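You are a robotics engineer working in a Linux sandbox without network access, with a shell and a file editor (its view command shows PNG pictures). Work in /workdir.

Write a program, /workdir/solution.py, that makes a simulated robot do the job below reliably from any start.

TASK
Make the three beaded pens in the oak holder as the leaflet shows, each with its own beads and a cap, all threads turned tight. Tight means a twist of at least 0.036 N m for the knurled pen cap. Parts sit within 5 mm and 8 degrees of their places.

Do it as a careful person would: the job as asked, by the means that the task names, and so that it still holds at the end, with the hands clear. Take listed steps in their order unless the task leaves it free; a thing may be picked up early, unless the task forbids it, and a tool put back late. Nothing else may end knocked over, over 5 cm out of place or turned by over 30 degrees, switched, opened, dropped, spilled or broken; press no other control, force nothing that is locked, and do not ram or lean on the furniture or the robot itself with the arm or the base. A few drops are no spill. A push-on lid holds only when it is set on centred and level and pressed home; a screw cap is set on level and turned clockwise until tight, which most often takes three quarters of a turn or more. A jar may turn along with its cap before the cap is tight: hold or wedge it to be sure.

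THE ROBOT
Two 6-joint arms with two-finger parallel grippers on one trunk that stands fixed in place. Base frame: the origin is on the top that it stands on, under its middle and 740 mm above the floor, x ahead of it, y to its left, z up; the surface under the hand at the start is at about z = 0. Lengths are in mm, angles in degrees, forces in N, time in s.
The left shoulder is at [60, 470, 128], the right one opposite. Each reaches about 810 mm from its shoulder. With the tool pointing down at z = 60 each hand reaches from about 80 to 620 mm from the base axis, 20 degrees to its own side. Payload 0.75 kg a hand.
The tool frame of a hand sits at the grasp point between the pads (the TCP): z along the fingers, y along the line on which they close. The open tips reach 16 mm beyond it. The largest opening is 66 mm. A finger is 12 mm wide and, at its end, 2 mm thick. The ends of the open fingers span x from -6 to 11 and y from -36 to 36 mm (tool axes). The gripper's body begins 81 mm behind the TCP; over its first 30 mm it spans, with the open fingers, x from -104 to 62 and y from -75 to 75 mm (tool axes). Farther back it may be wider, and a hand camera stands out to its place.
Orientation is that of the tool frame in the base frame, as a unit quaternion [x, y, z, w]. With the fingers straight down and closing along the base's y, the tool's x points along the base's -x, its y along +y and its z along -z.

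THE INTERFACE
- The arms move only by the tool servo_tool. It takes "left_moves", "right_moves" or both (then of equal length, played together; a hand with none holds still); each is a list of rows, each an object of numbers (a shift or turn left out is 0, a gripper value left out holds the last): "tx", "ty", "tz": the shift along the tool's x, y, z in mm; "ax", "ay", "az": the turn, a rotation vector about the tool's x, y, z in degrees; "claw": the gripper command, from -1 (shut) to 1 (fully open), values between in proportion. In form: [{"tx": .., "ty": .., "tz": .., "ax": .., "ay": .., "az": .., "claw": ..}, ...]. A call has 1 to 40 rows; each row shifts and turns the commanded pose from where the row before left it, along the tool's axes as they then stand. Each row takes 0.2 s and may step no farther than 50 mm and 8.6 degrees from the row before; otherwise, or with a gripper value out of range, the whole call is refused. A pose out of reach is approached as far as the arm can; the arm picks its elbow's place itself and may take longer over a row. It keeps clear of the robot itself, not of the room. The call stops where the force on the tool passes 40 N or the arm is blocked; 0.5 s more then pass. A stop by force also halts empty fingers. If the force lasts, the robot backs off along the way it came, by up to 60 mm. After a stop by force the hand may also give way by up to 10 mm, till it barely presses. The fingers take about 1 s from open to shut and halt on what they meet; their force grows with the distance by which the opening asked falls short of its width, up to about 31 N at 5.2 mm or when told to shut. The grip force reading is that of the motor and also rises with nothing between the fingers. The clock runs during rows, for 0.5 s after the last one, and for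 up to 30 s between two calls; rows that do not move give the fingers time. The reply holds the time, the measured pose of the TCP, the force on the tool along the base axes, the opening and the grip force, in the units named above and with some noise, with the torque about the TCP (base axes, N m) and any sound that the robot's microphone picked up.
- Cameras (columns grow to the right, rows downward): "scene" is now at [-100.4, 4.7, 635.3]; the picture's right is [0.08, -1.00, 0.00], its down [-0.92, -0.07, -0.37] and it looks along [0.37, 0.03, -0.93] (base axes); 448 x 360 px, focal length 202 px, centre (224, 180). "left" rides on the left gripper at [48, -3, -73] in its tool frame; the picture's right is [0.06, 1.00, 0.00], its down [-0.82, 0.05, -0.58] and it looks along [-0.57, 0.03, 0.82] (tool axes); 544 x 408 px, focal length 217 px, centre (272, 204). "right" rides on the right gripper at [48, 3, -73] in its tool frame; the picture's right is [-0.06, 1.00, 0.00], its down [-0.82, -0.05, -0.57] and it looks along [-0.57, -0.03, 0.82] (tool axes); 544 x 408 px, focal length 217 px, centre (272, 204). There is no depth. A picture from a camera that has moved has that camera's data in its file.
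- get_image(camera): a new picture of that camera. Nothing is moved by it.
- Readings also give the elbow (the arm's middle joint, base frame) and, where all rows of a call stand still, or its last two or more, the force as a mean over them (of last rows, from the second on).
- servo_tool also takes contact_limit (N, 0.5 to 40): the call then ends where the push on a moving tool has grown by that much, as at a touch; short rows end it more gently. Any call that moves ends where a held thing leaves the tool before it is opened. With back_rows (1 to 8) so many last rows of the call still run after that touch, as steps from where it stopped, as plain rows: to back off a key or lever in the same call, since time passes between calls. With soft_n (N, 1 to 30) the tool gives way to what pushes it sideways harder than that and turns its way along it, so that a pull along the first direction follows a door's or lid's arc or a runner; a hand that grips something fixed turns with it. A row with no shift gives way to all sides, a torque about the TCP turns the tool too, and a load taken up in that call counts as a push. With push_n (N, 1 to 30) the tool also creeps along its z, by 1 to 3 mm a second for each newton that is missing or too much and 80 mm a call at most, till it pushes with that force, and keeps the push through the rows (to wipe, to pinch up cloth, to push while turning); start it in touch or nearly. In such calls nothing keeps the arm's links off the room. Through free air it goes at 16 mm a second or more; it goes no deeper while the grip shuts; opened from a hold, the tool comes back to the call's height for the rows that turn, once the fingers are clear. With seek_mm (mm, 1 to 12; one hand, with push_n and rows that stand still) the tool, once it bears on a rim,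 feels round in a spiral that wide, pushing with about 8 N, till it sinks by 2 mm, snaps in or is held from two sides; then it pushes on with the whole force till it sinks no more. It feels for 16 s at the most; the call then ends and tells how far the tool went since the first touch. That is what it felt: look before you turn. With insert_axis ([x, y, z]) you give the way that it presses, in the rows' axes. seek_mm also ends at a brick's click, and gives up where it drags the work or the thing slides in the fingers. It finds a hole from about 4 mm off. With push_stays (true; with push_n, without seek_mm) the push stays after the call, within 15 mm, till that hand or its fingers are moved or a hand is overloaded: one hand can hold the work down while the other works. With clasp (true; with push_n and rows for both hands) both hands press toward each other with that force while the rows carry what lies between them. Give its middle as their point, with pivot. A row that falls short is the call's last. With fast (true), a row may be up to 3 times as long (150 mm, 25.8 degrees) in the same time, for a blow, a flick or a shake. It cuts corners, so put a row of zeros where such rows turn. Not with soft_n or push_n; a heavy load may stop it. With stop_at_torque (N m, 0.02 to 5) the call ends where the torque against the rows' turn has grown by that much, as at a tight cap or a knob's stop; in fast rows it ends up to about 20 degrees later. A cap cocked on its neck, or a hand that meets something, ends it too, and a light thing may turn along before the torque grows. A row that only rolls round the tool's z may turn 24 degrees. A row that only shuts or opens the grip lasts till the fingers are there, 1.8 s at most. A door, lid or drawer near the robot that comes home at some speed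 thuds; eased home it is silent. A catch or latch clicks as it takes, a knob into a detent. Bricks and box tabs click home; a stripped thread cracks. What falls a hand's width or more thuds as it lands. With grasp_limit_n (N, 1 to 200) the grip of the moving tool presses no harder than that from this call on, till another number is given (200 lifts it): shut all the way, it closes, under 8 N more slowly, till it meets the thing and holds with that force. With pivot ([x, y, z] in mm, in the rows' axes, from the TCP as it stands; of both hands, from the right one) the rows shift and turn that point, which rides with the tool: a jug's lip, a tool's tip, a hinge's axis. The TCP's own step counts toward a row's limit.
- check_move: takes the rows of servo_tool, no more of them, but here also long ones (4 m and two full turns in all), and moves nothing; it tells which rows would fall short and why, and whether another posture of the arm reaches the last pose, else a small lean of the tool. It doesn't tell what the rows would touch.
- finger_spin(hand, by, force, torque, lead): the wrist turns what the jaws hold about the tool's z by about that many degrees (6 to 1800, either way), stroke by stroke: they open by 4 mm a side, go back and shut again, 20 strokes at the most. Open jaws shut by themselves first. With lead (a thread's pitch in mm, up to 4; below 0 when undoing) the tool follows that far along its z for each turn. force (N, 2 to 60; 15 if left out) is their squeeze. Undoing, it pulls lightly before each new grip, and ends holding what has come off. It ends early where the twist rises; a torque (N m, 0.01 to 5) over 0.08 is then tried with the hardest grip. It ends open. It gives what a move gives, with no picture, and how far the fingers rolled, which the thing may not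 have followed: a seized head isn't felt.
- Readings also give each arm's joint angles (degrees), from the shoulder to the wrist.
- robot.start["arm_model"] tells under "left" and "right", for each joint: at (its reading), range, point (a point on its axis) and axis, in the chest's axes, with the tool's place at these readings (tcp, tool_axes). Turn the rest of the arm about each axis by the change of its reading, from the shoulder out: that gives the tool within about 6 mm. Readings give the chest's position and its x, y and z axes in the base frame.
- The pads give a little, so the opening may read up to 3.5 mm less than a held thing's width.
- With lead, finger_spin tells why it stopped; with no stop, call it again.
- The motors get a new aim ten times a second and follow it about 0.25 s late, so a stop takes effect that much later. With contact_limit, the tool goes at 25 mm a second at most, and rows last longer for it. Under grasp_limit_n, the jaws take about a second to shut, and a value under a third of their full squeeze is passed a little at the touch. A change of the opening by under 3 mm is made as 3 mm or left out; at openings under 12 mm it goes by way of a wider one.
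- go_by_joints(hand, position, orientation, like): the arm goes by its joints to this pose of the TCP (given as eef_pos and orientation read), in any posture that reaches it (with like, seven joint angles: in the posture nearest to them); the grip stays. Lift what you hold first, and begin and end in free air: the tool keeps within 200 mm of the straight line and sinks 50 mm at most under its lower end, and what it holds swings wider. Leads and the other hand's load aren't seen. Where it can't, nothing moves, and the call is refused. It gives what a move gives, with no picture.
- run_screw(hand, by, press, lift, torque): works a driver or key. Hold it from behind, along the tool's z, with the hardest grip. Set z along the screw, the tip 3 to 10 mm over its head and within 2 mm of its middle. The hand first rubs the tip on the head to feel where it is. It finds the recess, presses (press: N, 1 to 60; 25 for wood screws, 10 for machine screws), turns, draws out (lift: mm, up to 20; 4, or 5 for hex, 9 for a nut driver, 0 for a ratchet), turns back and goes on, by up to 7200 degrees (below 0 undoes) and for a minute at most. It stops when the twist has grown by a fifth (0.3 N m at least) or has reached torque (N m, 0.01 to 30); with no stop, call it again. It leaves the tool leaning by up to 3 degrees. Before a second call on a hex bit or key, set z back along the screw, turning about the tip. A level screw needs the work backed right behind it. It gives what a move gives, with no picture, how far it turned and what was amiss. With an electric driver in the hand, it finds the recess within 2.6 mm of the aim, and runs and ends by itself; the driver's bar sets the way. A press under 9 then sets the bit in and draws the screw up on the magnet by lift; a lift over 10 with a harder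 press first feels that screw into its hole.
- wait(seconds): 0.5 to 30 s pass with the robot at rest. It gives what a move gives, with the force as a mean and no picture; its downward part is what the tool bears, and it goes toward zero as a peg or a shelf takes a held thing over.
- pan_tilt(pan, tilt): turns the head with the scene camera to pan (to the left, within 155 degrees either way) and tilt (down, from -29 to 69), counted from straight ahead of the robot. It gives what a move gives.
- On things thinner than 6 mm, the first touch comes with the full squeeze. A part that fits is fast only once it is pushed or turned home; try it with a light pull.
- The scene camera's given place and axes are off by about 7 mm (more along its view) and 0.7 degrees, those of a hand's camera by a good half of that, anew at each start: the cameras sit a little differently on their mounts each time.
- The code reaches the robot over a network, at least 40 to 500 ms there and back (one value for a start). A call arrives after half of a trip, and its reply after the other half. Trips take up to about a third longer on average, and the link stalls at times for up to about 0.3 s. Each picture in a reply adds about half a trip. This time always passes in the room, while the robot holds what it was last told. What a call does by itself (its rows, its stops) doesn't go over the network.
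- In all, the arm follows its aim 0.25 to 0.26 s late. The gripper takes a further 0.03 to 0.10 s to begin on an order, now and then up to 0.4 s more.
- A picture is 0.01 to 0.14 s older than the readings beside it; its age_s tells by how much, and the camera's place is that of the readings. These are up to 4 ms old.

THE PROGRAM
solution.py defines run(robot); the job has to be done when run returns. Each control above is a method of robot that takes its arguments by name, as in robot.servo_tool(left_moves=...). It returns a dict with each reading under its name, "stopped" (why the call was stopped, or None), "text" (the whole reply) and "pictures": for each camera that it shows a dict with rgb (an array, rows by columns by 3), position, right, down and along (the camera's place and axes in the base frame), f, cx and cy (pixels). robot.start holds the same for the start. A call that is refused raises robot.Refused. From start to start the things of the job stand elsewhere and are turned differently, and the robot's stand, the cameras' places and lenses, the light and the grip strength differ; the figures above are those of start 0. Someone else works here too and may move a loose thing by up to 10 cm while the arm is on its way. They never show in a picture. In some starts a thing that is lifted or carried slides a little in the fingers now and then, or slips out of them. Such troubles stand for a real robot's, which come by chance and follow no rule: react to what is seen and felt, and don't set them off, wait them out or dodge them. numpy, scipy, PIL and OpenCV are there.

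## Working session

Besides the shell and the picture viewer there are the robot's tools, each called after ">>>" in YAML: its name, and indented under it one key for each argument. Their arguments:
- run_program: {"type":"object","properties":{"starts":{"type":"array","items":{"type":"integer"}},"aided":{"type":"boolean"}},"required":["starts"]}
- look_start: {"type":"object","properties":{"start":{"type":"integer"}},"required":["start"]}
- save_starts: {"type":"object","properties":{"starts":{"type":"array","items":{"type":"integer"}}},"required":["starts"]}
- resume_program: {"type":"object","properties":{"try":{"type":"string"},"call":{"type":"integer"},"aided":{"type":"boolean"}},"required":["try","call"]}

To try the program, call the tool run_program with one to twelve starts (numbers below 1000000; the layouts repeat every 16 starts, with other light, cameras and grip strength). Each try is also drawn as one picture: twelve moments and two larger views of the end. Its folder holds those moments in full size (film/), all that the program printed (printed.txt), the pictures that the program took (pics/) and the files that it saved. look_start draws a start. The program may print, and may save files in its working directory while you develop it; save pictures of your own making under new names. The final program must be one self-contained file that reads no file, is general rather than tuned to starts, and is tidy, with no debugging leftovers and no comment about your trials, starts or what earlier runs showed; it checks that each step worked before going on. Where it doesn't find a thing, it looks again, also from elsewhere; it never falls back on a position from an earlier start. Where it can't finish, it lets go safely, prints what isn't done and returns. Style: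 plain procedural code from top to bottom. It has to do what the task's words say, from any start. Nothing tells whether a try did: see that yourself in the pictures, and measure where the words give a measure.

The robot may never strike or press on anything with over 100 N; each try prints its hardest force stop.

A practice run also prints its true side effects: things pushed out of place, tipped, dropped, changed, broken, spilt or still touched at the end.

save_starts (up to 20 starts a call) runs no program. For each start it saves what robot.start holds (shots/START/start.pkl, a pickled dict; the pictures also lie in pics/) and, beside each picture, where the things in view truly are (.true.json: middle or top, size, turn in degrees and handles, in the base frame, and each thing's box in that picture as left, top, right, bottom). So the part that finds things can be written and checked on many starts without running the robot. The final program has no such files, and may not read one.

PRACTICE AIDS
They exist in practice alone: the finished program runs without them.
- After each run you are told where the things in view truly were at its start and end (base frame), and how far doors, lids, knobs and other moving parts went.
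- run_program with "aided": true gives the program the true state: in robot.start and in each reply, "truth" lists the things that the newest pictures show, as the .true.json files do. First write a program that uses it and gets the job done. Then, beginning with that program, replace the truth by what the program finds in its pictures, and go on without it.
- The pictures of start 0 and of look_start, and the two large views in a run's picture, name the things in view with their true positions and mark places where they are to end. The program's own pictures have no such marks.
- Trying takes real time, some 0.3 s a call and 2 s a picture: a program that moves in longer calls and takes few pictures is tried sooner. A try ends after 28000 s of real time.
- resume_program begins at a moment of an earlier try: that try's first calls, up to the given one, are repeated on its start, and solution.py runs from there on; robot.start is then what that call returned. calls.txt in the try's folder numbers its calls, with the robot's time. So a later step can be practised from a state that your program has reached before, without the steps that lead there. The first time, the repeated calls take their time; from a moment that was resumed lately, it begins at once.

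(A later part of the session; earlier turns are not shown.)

```bash
cd /workdir; cat src/b_room.py
```

```text
# ---------------------------------------------------------------- keeping clear

BODY = np.r_[grid(np.linspace(-30, 25, 4), np.linspace(-75, 75, 11), [-81, -111]),
             grid([45, 62], [-12, 12], [-74, -92]),
             grid([-55, -70, -86], [-30, -10, 10, 30], [-95]), grid([-104], [-30, -10, 10, 30], [-112, -131, -150]),
             grid([-80, -45, 35], [-35, 0, 35], [-140, -170]), grid([-45, 45], [-45, 0, 45], [-200])]
LEAFLET = 470  # it leans back from somewhere beyond this line
BOARDS = ('left board', 'right board')
FLOORS = BOARDS + ('pen block', 'holder')


def outline(hand, width):
    """Points all over a hand and what it holds, in the tool's frame."""
    back, across, outer, side = grid([0, 8, 16, 26, 36, 48, 64, 80], [0, .5, 1], [0, 1], [-1, 1]).T
    x = -1 - .35 * back + across * (9.7 + .7 * back)
    y = width / 2 + outer * (2 + .4 * np.minimum(back, 50))
    return np.r_[np.c_[x, y * side, 16 - back], BODY, STATE[hand]['load']]


def block(name, place, top, radius=0., half=(0., 0.), yaw=0.):
    """Note an upright box with rounded corners as being in the way."""
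    STATE['blocks'][name] = (place[0], place[1], np.radians(yaw), half[0], half[1], radius, top)


def gaps(points, names):
    """The distance of each point from each of some noted boxes."""
    x, y, z = points.T[:, :, None]
    bx, by, yaw, length, breadth, radius, top = np.array([STATE['blocks'][name] for name in names]).T
    along = np.abs((x - bx) * np.cos(yaw) + (y - by) * np.sin(yaw)) - length
    across = np.abs((y - by) * np.cos(yaw) - (x - bx) * np.sin(yaw)) - breadth
    beside = np.hypot(np.maximum(along, 0), np.maximum(across, 0)) + np.minimum(np.maximum(along, across), 0) - radius
    return np.maximum(beside, z - top)


def floor(place):
    """The height and the name of what a part at a place lies on."""
    floors = [(box[-1], name) for name, box in STATE['blocks'].items() if name in FLOORS and box[-1] < place[2] + 8]
    return max([(top, name) for top, name in floors if gaps(place[None] * [1, 1, 0], [name]).min() < 6] + [(0, 'table')])


def clearances(hand, path, width, spare=()):
    """How near the hand comes, on a path of joint angles, to each noted box, the table, the walls and the leaflet."""
    shape = outline(hand, width)
    points = np.array([place + shape @ axes.T for place, axes in (true_pose(hand, q) for q in path)])
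    x, y, z = points.transpose(2, 0, 1)
    room = [z[:, shape[:, 2] < -25].min() - 8, 590 - np.abs(y).max(), (LEAFLET + z / 2 - x).min()]
    return np.r_[gaps(points.reshape(-1, 3), [name for name in STATE['blocks'] if name not in spare]).min(0), room]


def travel(hand, goal, width=None, spare=()):
    """Go to the joint angles goal: up as far as need be, across, and down."""
    start, jaws = read_joints(hand), max(opening(hand), width or 0)
    wanted = np.minimum(clearances(hand, [start, goal], jaws, spare), 18) - 2
    far = norm(forward(hand, goal)[0] - forward(hand, start)[0]) > 60 or np.abs(goal - start).max() > 20
    routes = []
    for bow, height in grid([0, 12, 25, 40], [0, 60, 110, 180, 215, 250, 290]):
        up, down = upward(hand, start, height), upward(hand, goal, height)[::-1]
        across = by_joints(hand, up[-1], down[0], bow)
        lowest = min(true_pose(hand, q)[0][2] for q in across)
        route = up[1:] + across + down[1:]
        routes.append((min((clearances(hand, route, jaws, spare) - wanted).min(), lowest - 52 * far, 0), -len(routes), route))
        if routes[-1][0] == 0:
            break
    if max(routes)[0] < -3: out('tight route', hand, max(routes)[:2], forward(hand, start)[0], forward(hand, goal)[0])  #DEV
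    drive(hand, max(routes)[2], width)
    STATE[hand]['sag'] = STATE[hand]['sag'] + np.clip(goal - read_joints(hand), -.5, .5) / 3


def viewpoint(hand, target, axes, spot):
    """Joint angles at which the target is at a given spot of the tool's frame."""
    return joints_for(hand, target - axes @ spot, axes)


def choose(hand, target, spots, options, width, spare=(), least=1):
    """Of (drawback, axes) options, the best axes with which the target can be at each of some spots of the tool's frame."""
    best, chosen, now = -np.inf, None, read_joints(hand)
    for drawback, axes in options:
        postures = [viewpoint(hand, target, axes, spot) for spot in spots]
        slack = min(map(leeway, postures))
        if slack > 2.5 and np.ptp(postures, axis=0).max() < 60:
            *gap, leaflet = clearances(hand, postures, width, spare)
            room = min(*gap, leaflet + max(0, target[0] + 25 - LEAFLET - target[2] / 2))
            score = min(room, 16) + min(leaflet, 0) / 3 + min(slack, 15) / 3 - np.abs(postures[0] - now).max() / 100
            score += STATE['chance'].random() - drawback
            if room > least and score > best:
                best, chosen = score, axes
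    if chosen is None:
        raise NoWay('the %s hand has no way to %s' % (hand, np.round(target)))
    return chosen


def park(hand, width=None):
    travel(hand, joints_for(hand, SHOULDER[hand] + [270, -35 * SIDE[hand], 140], grip_axes(180)), width)
    if STATE['busy'] == hand:
        STATE['busy'] = None


def use(hand):
    """Make way for a hand."""
    if STATE['busy'] not in (None, hand):
        park(STATE['busy'])
    STATE['busy'] = hand
    return hand
```

```bash
cd /workdir; cat src/c_see.py
```

```text
# ---------------------------------------------------------------- pictures

def mount(side):
    """Nominal place and axes (right, down, along) of a hand's camera in the tool's frame."""
    axes = [[.059 * side, -.8168, -.5738], [.9983, .0484 * side, .034 * side], [0, -.575, .8182]]
    return np.array([47.75, -2.9 * side, -73.4]), Rotation.from_matrix(axes).as_matrix()


MOUNT = {hand: mount(SIDE[hand]) for hand in HANDS}
TIP_FAR, TIP_NEAR = np.array([-1.08, -.07, 15.1]), np.array([8.63, .38, 16.64])  # corners of a finger's end
EDGE_FAR, EDGE_NEAR = np.array([-.373, .106, -1]), np.array([.188, .476, -1])  # its edges from there on


def take(camera):
    """A new picture, with the camera's pose as the robot gives it."""
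    reply = STATE['robot'].get_image(camera=camera)
    log_pic(camera, reply)  #DEV
    return as_view(camera, reply['pictures'][camera])


def as_view(camera, picture):
    axes = Rotation.from_matrix(np.transpose([picture['right'], picture['down'], picture['along']])).as_matrix()
    view = dict(image=picture['rgb'].astype(np.float32), place=np.array(picture['position'], float), axes=axes,
                focus=picture['f'], centre=np.array([picture['cx'], picture['cy']]) - .5)
    if camera in HANDS:
        tool_axes = axes @ MOUNT[camera][1].T
        tool_place = view['place'] - STATE[camera]['eye_shift'] - tool_axes @ MOUNT[camera][0]
        view.update(hand=camera, joints=inverse(camera, tool_place, tool_axes), opening=opening(camera))
    return view


def placed(view):
    """The view with the pose that its camera truly had."""
    arm = STATE[view['hand']]
    place, axes = true_pose(view['hand'], view['joints'])
    return dict(view, tool=(place, axes), place=place + axes @ arm['eye'], axes=axes @ arm['eye_axes'])


def in_tool(view):
    """The view with its camera's pose in the tool's frame."""
    return dict(view, place=STATE[view['hand']]['eye'], axes=STATE[view['hand']]['eye_axes'])


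def project(view, points):
    local = (points - view['place']) @ view['axes']
    return local[..., :2] / np.maximum(local[..., 2:], 1) * view['focus'] + view['centre']


def ray(view, pixels):
    flat = (np.asarray(pixels, float) - view['centre']) / view['focus']
    return unit(np.concatenate([flat, np.ones_like(flat[..., :1])], -1) @ view['axes'].T)


def at_height(view, pixels, height):
    way = ray(view, pixels)
    return view['place'] + way * (height - view['place'][2]) / np.minimum(way[..., 2:], -.05)


def sample(image, pixels):
    """The picture's values at any array of pixels; zero outside."""
    flat = pixels.reshape(-1, 2).astype(np.float32)
    padded = np.zeros((-len(flat) % 1000 + len(flat), 2), np.float32)
    padded[:len(flat)] = flat
    values = cv2.remap(image, padded.reshape(-1, 1000, 2), None, cv2.INTER_LINEAR)
    return values.reshape(len(padded), -1)[:len(flat)].reshape(pixels.shape[:-1] + image.shape[2:])


def unhidden(view):
    """One where the picture is clear of the fingers and of its own border, else zero."""
    free = np.zeros(view['image'].shape[:2], np.float32)
    free[3:-3, 3:-3] = 1
    if 'hand' in view:
        knee = TIP_NEAR + 44 * EDGE_NEAR
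        finger = np.array([TIP_FAR + 80 * EDGE_FAR, TIP_FAR, TIP_NEAR, knee, knee + [7, 45, -6], [-31, 90, -65]])
        for side in (-1, 1):
            corners = project(in_tool(view), (finger + [0, view['opening'] / 2, 0]) * [1, side, 1]).round().astype(np.int32)
            cv2.fillPoly(free, [corners], 0)
            cv2.polylines(free, [corners], True, 0, 5)
    return free


def whitest(images):
    """The colour that the white table has in these pictures."""
    pixels = np.concatenate([image[::4, ::4].reshape(-1, 3) for image in images])
    pixels = pixels[pixels.max(1) < 252]
    return np.median(pixels[pixels.min(1) > np.percentile(pixels.min(1), 75)], 0)


def look(hand):
    """A new picture of a calibrated hand camera, in which white is one."""
    view = placed(take(hand))
    return dict(view, image=view['image'] / STATE[hand]['white'], free=unhidden(view))


def look_at(hand, target, axes, spot, width=None):
    """A picture with the target at a given spot of the tool's frame."""
    travel(hand, viewpoint(hand, target, axes, spot), width)
    return look(hand)


def edge(start, end, inside, count):
    """Points along a straight edge, with its direction and a point on the inner side."""
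    start, end = np.array(start, float), np.array(end, float)
    points = start + np.linspace(.06, .94, count)[:, None] * (end - start)
    return np.stack([points, np.tile(unit(end - start), (count, 1)), np.tile(inside, (count, 1))])


def find_edges(view, values, edges, reach):
    """Where the values fall off outward near a model's edges: model points, pixels found and their normals."""
    points, ways, insides = edges
    pixels = project(view, points)
    along = unit(project(view, points + ways / 10) - pixels)
    normals = along[:, ::-1] * [1, -1]
    normals *= np.sign(((pixels - project(view, insides)) * normals).sum(1))[:, None]
    steps = np.arange(-reach - 1.5, reach + 1.6, .5)
    lines = pixels[:, None] + steps[:, None] * normals[:, None]
    profile = np.mean([sample(values, lines + k * along[:, None]) for k in (-.7, 0, .7)], 0)
    fall, steps = profile[:, :-4] - profile[:, 4:], steps[2:-2]
    best = np.argmax(fall[:, 1:-1] * np.exp(-.5 * (steps[1:-1] / reach) ** 2), 1) + 1
    before, peak, after = (fall[np.arange(len(best)), best + k] for k in (-1, 0, 1))
    shift = steps[best] + np.clip((before - after) / np.minimum(before - 2 * peak + after, -1e-6), -2, 2) / 4
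    found = pixels + shift[:, None] * normals
    good = (peak > .15) & (sample(view['free'], pixels) > .99) & (sample(view['free'], found) > .99)
    return points[good], found[good], normals[good]


def misfit(view, points, found, normals):
    return ((project(view, points) - found) * normals).sum(1)


# ---------------------------------------------------------------- the holder

HALF_LENGTH, HALF_WIDTH, HOLDER_TOP, PITCH, HOLE = 95, 35, 45, 60, 6.7
STRIPE_END, STRIPE_FRONT, STRIPE_BACK = 80, -31, -25


def tints(view):
    """How much each pixel looks like the holder's wood, its red stripe and its dark holes."""
    red, green, blue = view['image'].transpose(2, 0, 1)
    return [(red - blue) / .35, (red - 2 * green + blue) / .5, -red / .4]


def from_holder(view, holder):
    """The view with its camera's pose in the frame of a holder at (x, y, yaw)."""
    back = rot_z(-holder[2])
    return dict(view, place=back @ (view['place'] - [holder[0], holder[1], 0]), axes=back @ view['axes'])


def holder_edges(eye):
    """The holder's outline as seen from a place in its own frame, the edges of its stripe and those of its holes."""
    corners = np.array([[-1, -1], [1, -1], [1, 1], [-1, 1]]) * [HALF_LENGTH, HALF_WIDTH]
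    facing = [(eye[:2] - corner) @ level(90 * k - 90)[:2] > 0 for k, corner in enumerate(corners)]
    wood, middle = [], [0, 0, HOLDER_TOP / 2]
    for k, corner in enumerate(corners):
        height = 0 if facing[k] else HOLDER_TOP
        wood.append(edge([*corner, height], [*corners[k - 3], height], middle, 8 if k % 2 else 16))
        if facing[k] != facing[k - 1]:
            wood.append(edge([*corner, 0], [*corner, HOLDER_TOP], middle, 5))
    middle = [0, (STRIPE_FRONT + STRIPE_BACK) / 2, HOLDER_TOP]
    stripe = [edge([-STRIPE_END, y, HOLDER_TOP], [STRIPE_END, y, HOLDER_TOP], middle, 12) for y in (STRIPE_FRONT, STRIPE_BACK)]
    stripe += [edge([x, middle[1] - 1, HOLDER_TOP], [x, middle[1] + 1, HOLDER_TOP], middle, 2) for x in (-STRIPE_END, STRIPE_END)]
    ring = np.array([level(angle) for angle in range(0, 360, 30)])
    holes = [np.stack([[x, 0, HOLDER_TOP] + HOLE * ring, np.cross(UP, ring), [x, 0, HOLDER_TOP] + 0 * ring]) for x in (-PITCH, 0, PITCH)]
    return [np.concatenate(edges, 1) for edges in (wood, stripe, holes)]


def spot_holder(view, near, span, yaws):
    """The rough pose (x, y, yaw) of the holder within span of a place, and how well it matches."""
    steps = np.arange(-span - 120, span + 121, 3)
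    ground = grid(near[0] + steps, near[1] + steps, [0]).reshape(len(steps), len(steps), 3)
    red, green, blue = cv2.blur(view['image'], (3, 3)).transpose(2, 0, 1)
    wood = np.clip(((red - blue) / (red + blue + .1) - .16) / .08, -1, 1) * view['free']
    wood = np.minimum(*(sample(wood, project(view, ground + height * UP)) for height in (4, HOLDER_TOP - 2)))
    patch, fits = grid(np.arange(-120, 121, 3), np.arange(-120, 121, 3), [0]), []
    for yaw in yaws:
        beyond = (np.abs(patch @ rot_z(yaw))[:, :2] - [HALF_LENGTH, HALF_WIDTH]).max(1).reshape(81, 81)
        template = (np.where(beyond < 0, 1, -1. * (beyond < 14)) / (beyond < 0).sum()).astype(np.float32)
        scores = cv2.matchTemplate(wood, template, cv2.TM_CCORR)
        row, column = np.unravel_index(scores.argmax(), scores.shape)
        fits.append((scores.max(), *ground[row + 40, column + 40, :2], yaw))
    score, *holder = max(fits)
    return np.array(holder), score


def stripe_side(views, holder):
    """The holder's pose, turned by half a turn if its stripe is on the other side."""
    def redness(pose):
        band = grid(np.arange(-60, 61, 5), np.arange(-36, -19), [HOLDER_TOP])
        return sum(sample(tints(view)[1] * view['free'], project(from_holder(view, pose), band)).reshape(25, -1).max(1).sum()
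                   for view in views)
    return max((holder, holder + [0, 0, 180]), key=redness)


def match_holder(view, holder, reach):
    """The holder's edges that are found near where they should be: those of wood, stripe and holes."""
    local = from_holder(view, holder)
    return [find_edges(local, values, edges, reach) for values, edges in zip(tints(view), holder_edges(local['place']))]


def fit_holder(views, holder):
    """The holder's pose near a given one that fits the pictures best, and how many edges per picture agree with it."""
    def misfits(trial, matches):
        return np.concatenate([(trial - holder) / 3] + [misfit(from_holder(view, trial), *found) + spread for view, match in zip(views, matches)
                                                         for found, spread in zip(match, STATE[view['hand']]['spread'])])
    fitted = holder
    for reach in (8, 4, 2):
        matches = [match_holder(view, fitted, reach)[:1 if reach > 6 else 2] for view in views]
        fitted = least_squares(misfits, fitted, args=(matches,), loss='soft_l1', f_scale=reach / 5).x
    return fitted, (np.abs(misfits(fitted, matches)) < 1.5).sum() / len(views)


def note_holder(holder):
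    STATE['holder'] = holder
    block('holder', holder, HOLDER_TOP, 2, (HALF_LENGTH, HALF_WIDTH), holder[2])
    for colour in STATE['done']:
        block(colour + ' pen', socket(colour), 154, 11)


def socket(colour):
    """The place on the table under the holder's hole for a pen."""
    x, y, yaw = STATE['holder']
    return np.array([x, y, 0]) + PITCH * (list(DESIGN).index(colour) - 1) * level(yaw)


def find_holder(hand):
    """Measure the holder anew from where all of it is in view, until two measurements agree."""
    spot, last = np.array([0, 0, 185]), STATE['holder']
    tag('holder')  #DEV
    for attempt in range(4):
        target = np.array([*last[:2], 20])
        options = [(10 * abs(level(yaw - last[2])[0]) + abs(lean - 10) / 4, grip_axes(yaw, lean)) for yaw in YAWS for lean in (-5, 10, 25)]
        view = look_at(hand, target, choose(hand, target, [spot], options, opening(hand)), spot)
        holder, agreeing = fit_holder([view], spot_holder(view, last, 130, last[2] + np.arange(-60, 61, 5))[0])
        out('find holder', holder - last, agreeing)  #DEV
        if agreeing > 45:
            note_holder(holder)
            if norm(holder - last) < 2.5:
                return
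            last = holder
    raise Trouble('the holder was not found')


# ---------------------------------------------------------------- calibration

def finger_edges(width):
    one = np.concatenate([edge(TIP_FAR, TIP_NEAR, TIP_FAR + 10 * EDGE_NEAR, 8)[:, 1:-1],
                          edge(TIP_FAR, TIP_FAR + 50 * EDGE_FAR, TIP_NEAR + 20 * EDGE_NEAR, 20),
                          edge(TIP_NEAR, TIP_NEAR + 40 * EDGE_NEAR, TIP_FAR + 20 * EDGE_FAR, 20)], 1)
    one[::2, :, 1] += width / 2
    return np.concatenate([one, one * [1, -1, 1]], 1)


def set_errors(hand, errors):
    """Take on errors of the joints' zeros, of the shoulder's place, and of the camera's place and axes."""
    STATE[hand].update(zero=errors[:6], shift=errors[6:9], eye=MOUNT[hand][0] + errors[9:12],
                       eye_axes=turn(errors[12:15]) @ MOUNT[hand][1], spread=errors[15:18])


def match_fingers(views):
    """Find the camera's place from the fingers, the only thing that stays dark in all its pictures."""
    hand = views[0]['hand']
    dark = -np.percentile([view['image'].mean(2) for view in views], 85, axis=0).astype(np.float32) / .8
    view = dict(views[0], free=np.pad(np.ones(np.subtract(dark.shape, 12), np.float32), 6))
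    edges = finger_edges(view['opening'])
    for reach in (24, 16, 10, 6, 3, 2):
        found = find_edges(in_tool(view), dark, edges, reach)
        fit = least_squares(lambda eye: np.r_[misfit(dict(in_tool(view), place=eye), *found), (eye - MOUNT[hand][0]) / 10],
                            STATE[hand]['eye'], loss='soft_l1', f_scale=reach / 8)
        STATE[hand]['eye'] = fit.x
    return found


def adjust(views, holder):
    """Fit the errors of both arms and the holder's pose to pictures of the holder. Returns the pose and the misfit."""
    fingers, unknowns = {}, np.r_[np.zeros(36), holder]
    for k, hand in enumerate(HANDS):
        set_errors(hand, np.zeros(18))
        own = [view for view in views if view['hand'] == hand]
        STATE[hand]['white'] = whitest([view['image'] for view in own])
        for view in own:
            view['image'] = view['image'] / STATE[hand]['white']
        fingers[hand] = own[0], match_fingers(own)
        unknowns[18 * k + 9:18 * k + 12] = STATE[hand]['eye'] - MOUNT[hand][0]
        for view in own:
            view['free'] = unhidden(view)
    likely = np.r_[np.tile([2.5] * 6 + [2, 2, .7] + [10] * 3 + [.4] * 3 + [1] * 3, 2), 30, 30, 10]
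    start = np.r_[np.zeros(36), holder]

    def misfits(unknowns, matches, noise):
        for k, hand in enumerate(HANDS):
            set_errors(hand, unknowns[18 * k:18 * k + 18])
        parts = [(unknowns - start) / likely * 2] + [misfit(in_tool(view), *found) / .4 for view, found in fingers.values()]
        for view, match in zip(views, matches):
            local = from_holder(placed(view), unknowns[36:])
            parts += [(misfit(local, *found) + spread) / noise for found, spread in zip(match, STATE[view['hand']]['spread'])]
        return np.concatenate(parts)

    corners = grid([-60, -60, 60, 60], [-20, 20], [HOLDER_TOP / 2])
    matches = []
    for view in map(placed, views):
        rough = spot_holder(view, holder, 75, holder[2] + np.arange(-16, 17, 4))[0]
        matches.append([(corners, project(from_holder(view, rough), corners), np.repeat(np.tile(np.eye(2), (2, 1)), 2, 0))])
    for reach in (24, 12, 6, 3, 2):
        if reach < 24:
            matches = [match_holder(placed(view), unknowns[36:], reach)[:1 if reach > 6 else 3] for view in views]
        unknowns = least_squares(misfits, unknowns, args=(matches, reach / 5), loss='soft_l1', x_scale=likely, max_nfev=12).x
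        rest = misfits(unknowns, matches, 1)
        if reach == 12:
            unknowns[36:] = start[36:] = stripe_side([placed(view) for view in views], unknowns[36:])
    return unknowns[36:], np.percentile(np.abs(rest), 80), len(rest) / len(views)


def calibration_postures(hand, target, count):
    """Postures, as unlike each other as may be, from which the hand's camera sees the target."""
    options = []
    for yaw, lean, distance in grid(np.arange(0, 360, 20), [-35, -15, 10, 30], [150, 200]):
        q = viewpoint(hand, target, grip_axes(yaw, lean), [10, 0, distance])
        if leeway(q) > 4 and clearances(hand, [q], 66).min() > 12:
            options.append(q)
    options = np.array(options)
    scaled = options / (options.std(0) + 5)
    chosen = [int(options[:, 5].argmin())]
    while len(chosen) < count:
        chosen.append(int(norm(scaled[:, None] - scaled[chosen]).min(1).argmax()))
    return sorted(options[chosen], key=lambda q: q[5] + q[3] / 2)


def overview():
    """A picture of the whole table from the head."""
    STATE['reply'] = STATE['robot'].pan_tilt(pan=0., tilt=58.)
    view = take('scene')
    return dict(view, image=view['image'] / whitest([view['image']]), free=unhidden(view))


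def note_clutter(scene):
    """Keep clear of any large coloured thing on the table but the holder."""
    image = scene['image']
    ground = at_height(scene, grid(np.arange(image.shape[0]), np.arange(image.shape[1]))[:, ::-1], 15).reshape(image.shape)
    coloured = (np.ptp(image, axis=2) > .3 * image.max(2) + .03) & (np.abs(ground[..., :2] - [270, 0]) < [230, 700]).all(2)
    labels, count = ndimage.label(ndimage.binary_opening(ndimage.binary_closing(coloured), iterations=3))
    for label in range(1, count + 1):
        place, size, yaw = cv2.minAreaRect(ground[labels == label][:, :2].astype(np.float32))
        if min(size) > 50 and norm(place - STATE['holder'][:2]) > 90:
            block('clutter %d' % label, place, 95, 20, np.divide(size, 2) - 20, yaw)


def calibrate():
    """Measure the holder, and with it how far the arms and their cameras are from what they read."""
    block('head pole', [0, 0], 700, 65)
    block('the unknown', [300, 0], 150, 900)
    for hand in HANDS:
        block(hand + ' shoulder', SHOULDER[hand], 190, 114)
        park(hand, 66)
    for attempt in range(3):
        scene = overview()
        holder, score = spot_holder(scene, [330, 0], 210, np.arange(0, 180, 5))
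        out('scene holder', holder, score, tshow('holder'))  #DEV
        views = []
        for hand in HANDS:
            for q in calibration_postures(hand, np.array([*holder[:2], 30]), 9):
                travel(hand, q)
                views.append(take(hand))
            park(hand)
        holder, rest, count = adjust(views, holder)
        out('adjust', holder, rest, count, *[STATE[h][k] for h in HANDS for k in ('zero', 'shift', 'eye', 'spread')])  #DEV
        if rest < .8 and count > 50:
            note_holder(holder)
            note_clutter(scene)
            return
    raise Trouble('the holder could not be measured')
```

```bash
cd /workdir; cat src/d_parts.py src/e_survey.py
```

```text
# ---------------------------------------------------------------- beads and caps

LEAN = 29  # of a hand whose camera is straight above what it holds
HELD = np.array([3., 0, 10])  # where the middle of a bead or cap is held, in the tool's frame
HUES = dict(purple=271, pink=331, red=1, orange=23, brown=22, yellow=49, green=121, blue=226, teal=172)
SHAPES = dict(purple='round', pink='round', black='round', brown='round', white='cube', yellow='cube', blue='cube',
              orange='faceted', red='faceted', green='faceted', cap='cap')
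LOOK_ALIKE = dict(white='cap', cap='white')
FIELD = grid(np.arange(-20, 560, 1.25), np.arange(-600, 600, 1.25), [12]).reshape(464, 960, 3)


def rings(profile, count, turned=0):
    """Corners of a body with count sides, from the (radius, height) pairs of its profile."""
    return np.array([radius * level(turned + angle) + height * UP
                     for radius, height in profile for angle in np.arange(count) * 360 / count])


CORNERS = dict(round=rings([(np.sqrt(81 - z * z), z) for z in (-8, -6, -3, 0, 3, 6, 8)], 20),
               cube=np.concatenate([grid(*np.roll([[-8, 8], [-7, 7], [-7, 7]], k, 0)) for k in range(3)]),
               faceted=rings([(6.5, -8), (10, -3.7), (10, 3.7), (6.5, 8)], 6, 30),
               cap=rings([(7, -8), (7, 2), (6.2, 4), (4.7, 6), (2, 7.7)], 20))
LYING = rot_y(90)
RESTING = dict(round=[np.eye(3)],
               cube=[rot_z(yaw) for yaw in range(0, 90, 9)],
               faceted=[rot_z(yaw) for yaw in range(0, 60, 10)] + [rot_z(yaw) @ LYING for yaw in range(0, 180, 10)],
               cap=[np.eye(3)] + [rot_z(yaw) @ LYING for yaw in range(0, 360, 12)])


def ramp(values, low, high):
    return np.clip((values - low) / (high - low), 0, 1)


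def likeness(colours, kind):
    """How well colours fit a kind of part, from zero to one."""
    flat = cv2.cvtColor(colours.reshape(-1, 1, 3).astype(np.float32), cv2.COLOR_RGB2HSV)
    hue, saturation, value = np.moveaxis(flat.reshape(colours.shape), -1, 0)
    if kind not in HUES:
        bright = dict(white=ramp(value, .3, .5), cap=ramp(value, .12, .3), black=ramp(value, .36, .24))[kind]
        return bright * ramp(saturation * value, .2, .1)
    strong = dict(orange=ramp(saturation, .6, .7), brown=ramp(saturation, .7, .62) * ramp(value, .75, .62)).get(kind, 1)
    return ramp(np.abs(wrap(hue - HUES[kind])), 24 if kind in ('green', 'blue', 'purple', 'teal') else 15, 7) * ramp(saturation, .22, .36) * strong


def changes(image, blur):
    """How fast the colours change from pixel to pixel, as a tensor: xx, xy and yy."""
    soft = cv2.GaussianBlur(np.log(image + .12), (0, 0), blur)
    dx, dy = (cv2.Sobel(soft, cv2.CV_32F, *order) / 8 for order in ((1, 0), (0, 1)))
    return np.dstack([(dx * dx).mean(2), (dx * dy).mean(2), (dy * dy).mean(2)])


def edge_strength(tensor, normal):
    """By how much the colours change faster along a normal than across it."""
    x, y = normal[..., 0], normal[..., 1]
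    along = tensor[..., 0] * x * x + 2 * tensor[..., 1] * x * y + tensor[..., 2] * y * y
    across = tensor[..., 0] + tensor[..., 2] - along
    return np.maximum(np.sqrt(np.abs(along)) - np.sqrt(np.abs(across)) / 2, 0)


def disc(inner, outer):
    """A kernel that takes the mean over a ring of the table's map."""
    radius = norm(grid(np.arange(-14, 15), np.arange(-14, 15))).reshape(29, 29) * 1.25
    kernel = ((radius >= inner) & (radius <= outer)).astype(np.float32)
    return kernel / kernel.sum()


def chart(views, field):
    """Maps of how much each place of the field looks like each kind of part, and like bare felt."""
    counts = np.zeros(field.shape[:2], np.float32)
    maps = {kind: counts.copy() for kind in (*SHAPES, 'felt')}
    for view in views:
        seen = norm(field - view['place']) < 1.45 * view['place'][2]
        area = ndimage.find_objects(seen.astype(int))[0]
        pixels = project(view, field[area])
        flat, free = sample(view['image'], pixels), sample(view['free'], pixels)
        tensor, sides = changes(flat, .7), []
        for angle in np.arange(16) * 22.5:
            normal = level(angle)[:2].astype(np.float32)
            strength = edge_strength(tensor, normal)
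            shifts = [np.c_[np.eye(2), -normal * radius / 1.25] for radius in (6.8, 8, 9.2, 10.5)]
            sides.append(np.max([cv2.warpAffine(strength, shift, free.shape[::-1]) for shift in shifts], 0))
        outlined = np.sort(sides, 0)[:8].mean(0)
        weight = (ndimage.minimum_filter(free, 17, mode='constant') > .99) * seen[area]
        counts[area] += weight
        maps['felt'][area] += cv2.filter2D(ramp(flat.max(2), .65, .55) * ramp(np.ptp(flat, axis=2), .15, .1), -1, disc(0, 17)) ** 4 * weight
        for kind in SHAPES:
            like = likeness(flat, kind)
            score = cv2.filter2D(like, -1, disc(2.5, 6.5))
            if kind in HUES:
                score = score - 2 * cv2.filter2D(like, -1, disc(14, 17))
            else:
                score = score ** 3 * np.sqrt(outlined / .1).clip(0, 1.3)
            maps[kind][area] += cv2.dilate(score.clip(0), np.ones((3, 3))) * weight
    return {kind: cv2.GaussianBlur(maps[kind] / (counts + .25), (0, 0), 1.5) for kind in maps}


def silhouette(view, corners, centre):
    """Pixels round a convex body, counted from that of its centre, and the outward normals there."""
    hull = cv2.convexHull((project(view, centre + corners) - project(view, centre)).astype(np.float32))[:, 0]
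    sides = np.roll(hull, -1, 0) - hull
    ends = np.cumsum(norm(sides))
    marks = (np.arange(36) + .5) / 36 * ends[-1]
    k = np.searchsorted(ends, marks)
    return hull[k] + sides[k] * (1 - (ends[k] - marks) / norm(sides[k]))[:, None], unit(sides[k, ::-1] * [1, -1])


def lit(view):
    """Zero where the picture is much darker than round about, as in a part's shadow, else one."""
    value = view['image'].max(2)
    around = cv2.medianBlur((170 * value).clip(0, 255).astype(np.uint8), 61).astype(np.float32) / 170
    return ramp(value / (around + .01), .5, .75)


def outline_shows(values, normals):
    """How clearly an outline shows at each of its points, from the changes of colour there."""
    return np.sqrt(edge_strength(values, normals).clip(0, .16) / .1)


def upright(kind):
    return [axes for axes in RESTING[SHAPES[kind]] if axes[2, 2] > .9]


def fit_part(views, kind, near, span, heights, turns=None):
    """The pose near a place in which a part's outline and colour fit the pictures best. A pale part's shadow does not count."""
    layers = [np.dstack([changes(view['image'], .9), view['free']]) for view in views]
    likes = [likeness(view['image'], kind) for view in views]
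    trusts = [lit(view) if kind in LOOK_ALIKE else np.ones_like(view['free']) for view in views]
    corners = CORNERS[SHAPES[kind]]

    def best_of(centres, turns):
        fits = []
        for axes in turns:
            clear, trusted, colour, shown = np.zeros((4, len(centres)))
            for view, layer, like, trust in zip(views, layers, likes, trusts):
                rim, normals = silhouette(view, corners @ axes.T, centres.mean(0))
                middles = project(view, centres)[:, None]
                values = sample(layer, middles + rim)
                shows = outline_shows(values, normals) * values[..., 3]
                clear += shows.sum(1)
                trusted += (shows * sample(trust, middles + .8 * rim)).sum(1)
                shown += values[..., 3].sum(1)
                colour += sample(like, middles + .7 * rim[::2]).mean(1) / len(views)
            shown = np.maximum(shown, 20 * len(views))
            score = trusted / shown + colour
            k = score.argmax()
            fits.append(dict(kind=kind, centre=centres[k], axes=axes, clear=clear[k] / shown[k], colour=colour[k], score=score[k]))
        return max(fits, key=lambda fit: fit['score'])

    steps = np.arange(-span, span + .1, 1)
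    part = best_of(grid(near[0] + steps, near[1] + steps, heights), turns or RESTING[SHAPES[kind]])
    for step in (.5, .2, .1):
        steps = np.arange(-2, 3) * step
        part = best_of(part['centre'] + grid(steps, steps, 2 * steps if len(heights) > 1 else [0]),
                       [rot_z(6 * yaw) @ part['axes'] for yaw in steps])
    return part


def fits(part):
    return part['clear'] > .6 and part['colour'] > .78


def find_hole(views, centre, ends):
    """Of the directions in which a bead's hole may end, the one at which a dark spot shows best, and its contrast."""
    across = unit(np.cross(ends, [.8, .6, .013]))
    ring = np.stack([across * c + np.cross(ends, across) * s for c, s, _ in map(level, range(0, 360, 45))], 1)
    total, weights = np.zeros((2, len(ends)))
    for view in views:
        value, toward = view['image'].max(2), unit(view['place'] - centre)
        facing = ends @ toward
        outer = ends * np.sign(facing)[:, None]
        inside = sample(value, project(view, centre + 7.3 * outer[:, None] + 1.1 * ring)).mean(1)
        around = np.percentile(sample(value, project(view, centre + 7.6 * outer[:, None] + 3.9 * ring)), 25, axis=1)
        weight = ramp(np.abs(facing), .35, .7)
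        total, weights = total + weight * (around - inside) / (around + .04), weights + weight
    contrast = total / np.maximum(weights, .7)
    return ends[contrast.argmax()], contrast.max()


# ---------------------------------------------------------------- finding things

OUTLOOKS = np.array([[130, 170, 0], [250, 150, 0], [370, 150, 0], [485, 150, 0], [485, 380, 0], [370, 380, 0], [250, 380, 0], [150, 300, 0]])
PEN_GRIP, PEN_HALF = 82, 69  # the height of the middle of a pen in its block, and half its length
BOARD = (127.5, 107.5)  # from the middle of a felt board to that of its rim
ROD_TIP, COLLAR = 143, 89  # heights on a pen in the holder


def nearer(place):
    return 'left' if place[1] > 0 else 'right'


def look_down(hand, target):
    """A picture of the table around a place, from high above."""
    options = [(8 * abs(level(yaw)[1]) + abs(lean - 12) / 3, grip_axes(yaw, lean)) for yaw in YAWS for lean in (-20, -5, 12, 30)]
    spot = np.array([8, 0, 205])
    return look_at(hand, target, choose(hand, target, [spot], options, 66, least=10), spot, 66)


def barrel_shows(views, colour, places):
    """How well the barrel of an upright pen shows at each of some places."""
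    total, seen = np.zeros((2, len(places)))
    for view in views:
        toward = unit((view['place'] - places) * [1, 1, 0])[:, None]
        barrel, across = places[:, None] + 3 * toward + np.arange(-9, 10, 6)[:, None] * UP, 12 * np.cross(UP, toward)
        like, free = likeness(view['image'], colour), sample(view['free'], project(view, barrel))
        middle, left, right = (sample(like, project(view, barrel + side * across)) for side in (0, 1, -1))
        total, seen = total + ((middle - left - right) * free).mean(1), seen + free.mean(1)
    return total / (seen + .3)


def peaks(scores, field, spacing, least):
    """The places of a field with the highest scores near them, the best first."""
    found = (scores == cv2.dilate(scores, np.ones((spacing, spacing)))) & (scores > least) & (field[..., 0] < 540)
    out('   peaks', [(round(float(s), 2), *p[:2].round().tolist()) for s, p in sorted(zip(scores[found], field[found]), key=lambda x: -x[0])[:5]])  #DEV
    return [place for place in field[found][np.argsort(-scores[found])[:8]] if norm(place[:2] - SHOULDER[nearer(place)][:2]) > 100]


def note_pens(views):
    """Note where the pens may stand that are not yet in the holder, and the block that they stand in."""
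    STATE['pens'], field = {}, FIELD[::2, ::2] + 48 * UP
    for colour in DESIGN:
        if colour not in STATE['done']:
            STATE['blocks'].pop(colour + ' pen', None)
            scores = barrel_shows(views, colour, field.reshape(-1, 3)).reshape(field.shape[:2])
            out('pen', colour)  #DEV
            STATE['pens'][colour] = [place * [1, 1, 0] for place in peaks(cv2.GaussianBlur(scores, (0, 0), 1), field, 21, .3)]
            for place in STATE['pens'][colour][:1]:
                out('  ', err(colour + ' pen', place))  #DEV
                block(colour + ' pen', place, 151, 10)
    row = sorted((places[0] for places in STATE['pens'].values() if places), key=lambda place: place[1])
    if len(row) == len(DESIGN):
        block('pen block', (row[0] + row[-1]) / 2, 46, 5, (90, 15), heading(row[-1] - row[0]))


def note_board(hand, views):
    """Note the felt board on a hand's side, a little smaller than it is, from its thin wooden rim."""
    field, (total, counts) = FIELD - 4 * UP, np.zeros((2, *FIELD.shape[:2]), np.float32)
    for view in views:
        pixels = project(view, field)
        weight = sample(view['free'], pixels) * (norm(field - view['place']) < 1.45 * view['place'][2]) * (view['hand'] == hand)
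        total, counts = total + weight * sample(ramp(tints(view)[0], .1, .5), pixels), counts + weight
    wood, patch, fits = total / (counts + .1), grid(*[np.arange(-130, 131) * 1.25] * 2, [0]), []
    for yaw in np.arange(-16, 16.1, .5):
        off_rim = np.abs((np.abs(patch @ rot_z(yaw))[:, :2] - BOARD).max(1)).reshape(261, 261)
        rim, beside = ramp(off_rim, 3.5, 1.5), (np.abs(off_rim - 8) < 2.5)
        scores = cv2.filter2D(wood, -1, rim / rim.sum() - beside / beside.sum(), borderType=cv2.BORDER_CONSTANT)
        scores *= field[..., 1] * SIDE[hand] > 0
        fits.append((scores.max(), yaw, *field.reshape(-1, 3)[scores.argmax()]))
    score, yaw, *place = max(fits)
    out('board', hand, score, np.array(place), yaw, [(mine(t[1]), t[2]) for t in tshow('board')])  #DEV
    if score > .3:
        block(hand + ' board', place, 8, 0, BOARD, yaw)


def note_part(place):
    """A loose part is noted smaller than it is, so that the hand keeps off it where it can."""
    block(('part', *place[:2]), place, place[2] + 3, 3)


def unnote_parts(place, reach):
    """Forget the loose parts near a place."""
    STATE['blocks'] = {name: box for name, box in STATE['blocks'].items() if name[0] != 'part' or norm(box[:2] - place[:2]) > reach}
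    STATE['parts'] = {kind: [other for other in places if norm(other - place) > reach] for kind, places in STATE['parts'].items()}


def free_place(hand):
    """Where a part can be put on the felt, with room all round."""
    places, felt = STATE['felt'][:, :3] + 4 * UP, STATE['felt'][:, 3]
    room = gaps(places * [1, 1, 0], [name for name in STATE['blocks'] if name not in BOARDS]).min(1)
    return places[np.argmax(np.minimum(room, 60) + 100 * felt - norm(places - [310, 260 * SIDE[hand], 16]) / 6)]


def failures(place):
    """The yaws of the hand with which grips have failed at a place."""
    return [yaw for other, yaw in STATE['failed'] if norm(other[:2] - place[:2]) < 12]


def note_parts(views):
    """Note the places where each kind of bead and the caps may lie, the likeliest first."""
    unnote_parts(UP, np.inf)
    solid = [name for name in STATE['blocks'] if name in ('holder', 'pen block')]
    field = FIELD + HOLDER_TOP * UP * (gaps(FIELD.reshape(-1, 3), solid).min(1) < -2).reshape(*FIELD.shape[:2], 1)
    maps = chart(views, field)
    STATE.update(parts={}, felt=np.c_[FIELD[::4, ::4].reshape(-1, 3), maps.pop('felt')[::4, ::4].ravel()])
    for kind, scores in maps.items():
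        out('found', kind)  #DEV
        STATE['parts'][kind] = sorted(peaks(scores, field, 17, .25), key=lambda place: len(failures(place)))
    for kind, places in STATE['parts'].items():
        for place in places[:3 if kind in ('cap', 'brown') else 1]:
            note_part(place)


def survey():
    """Look over the whole table with both hands, and note what is where."""
    block('the unknown', [300, 0], 150, 900)
    tag('survey')  #DEV
    views = []
    for hand in HANDS:
        use(hand)
        for place in OUTLOOKS * [1, SIDE[hand], 0] + STATE['chance'].uniform(-20, 20, OUTLOOKS.shape) * [1, 1, 0]:
            try:
                views.append(look_down(hand, place))
            except NoWay:
                continue
    del STATE['blocks']['the unknown']
    find_holder(use(nearer(STATE['holder'])))
    for hand in HANDS:
        note_board(hand, views)
    note_pens(views)
    note_parts(views)
```

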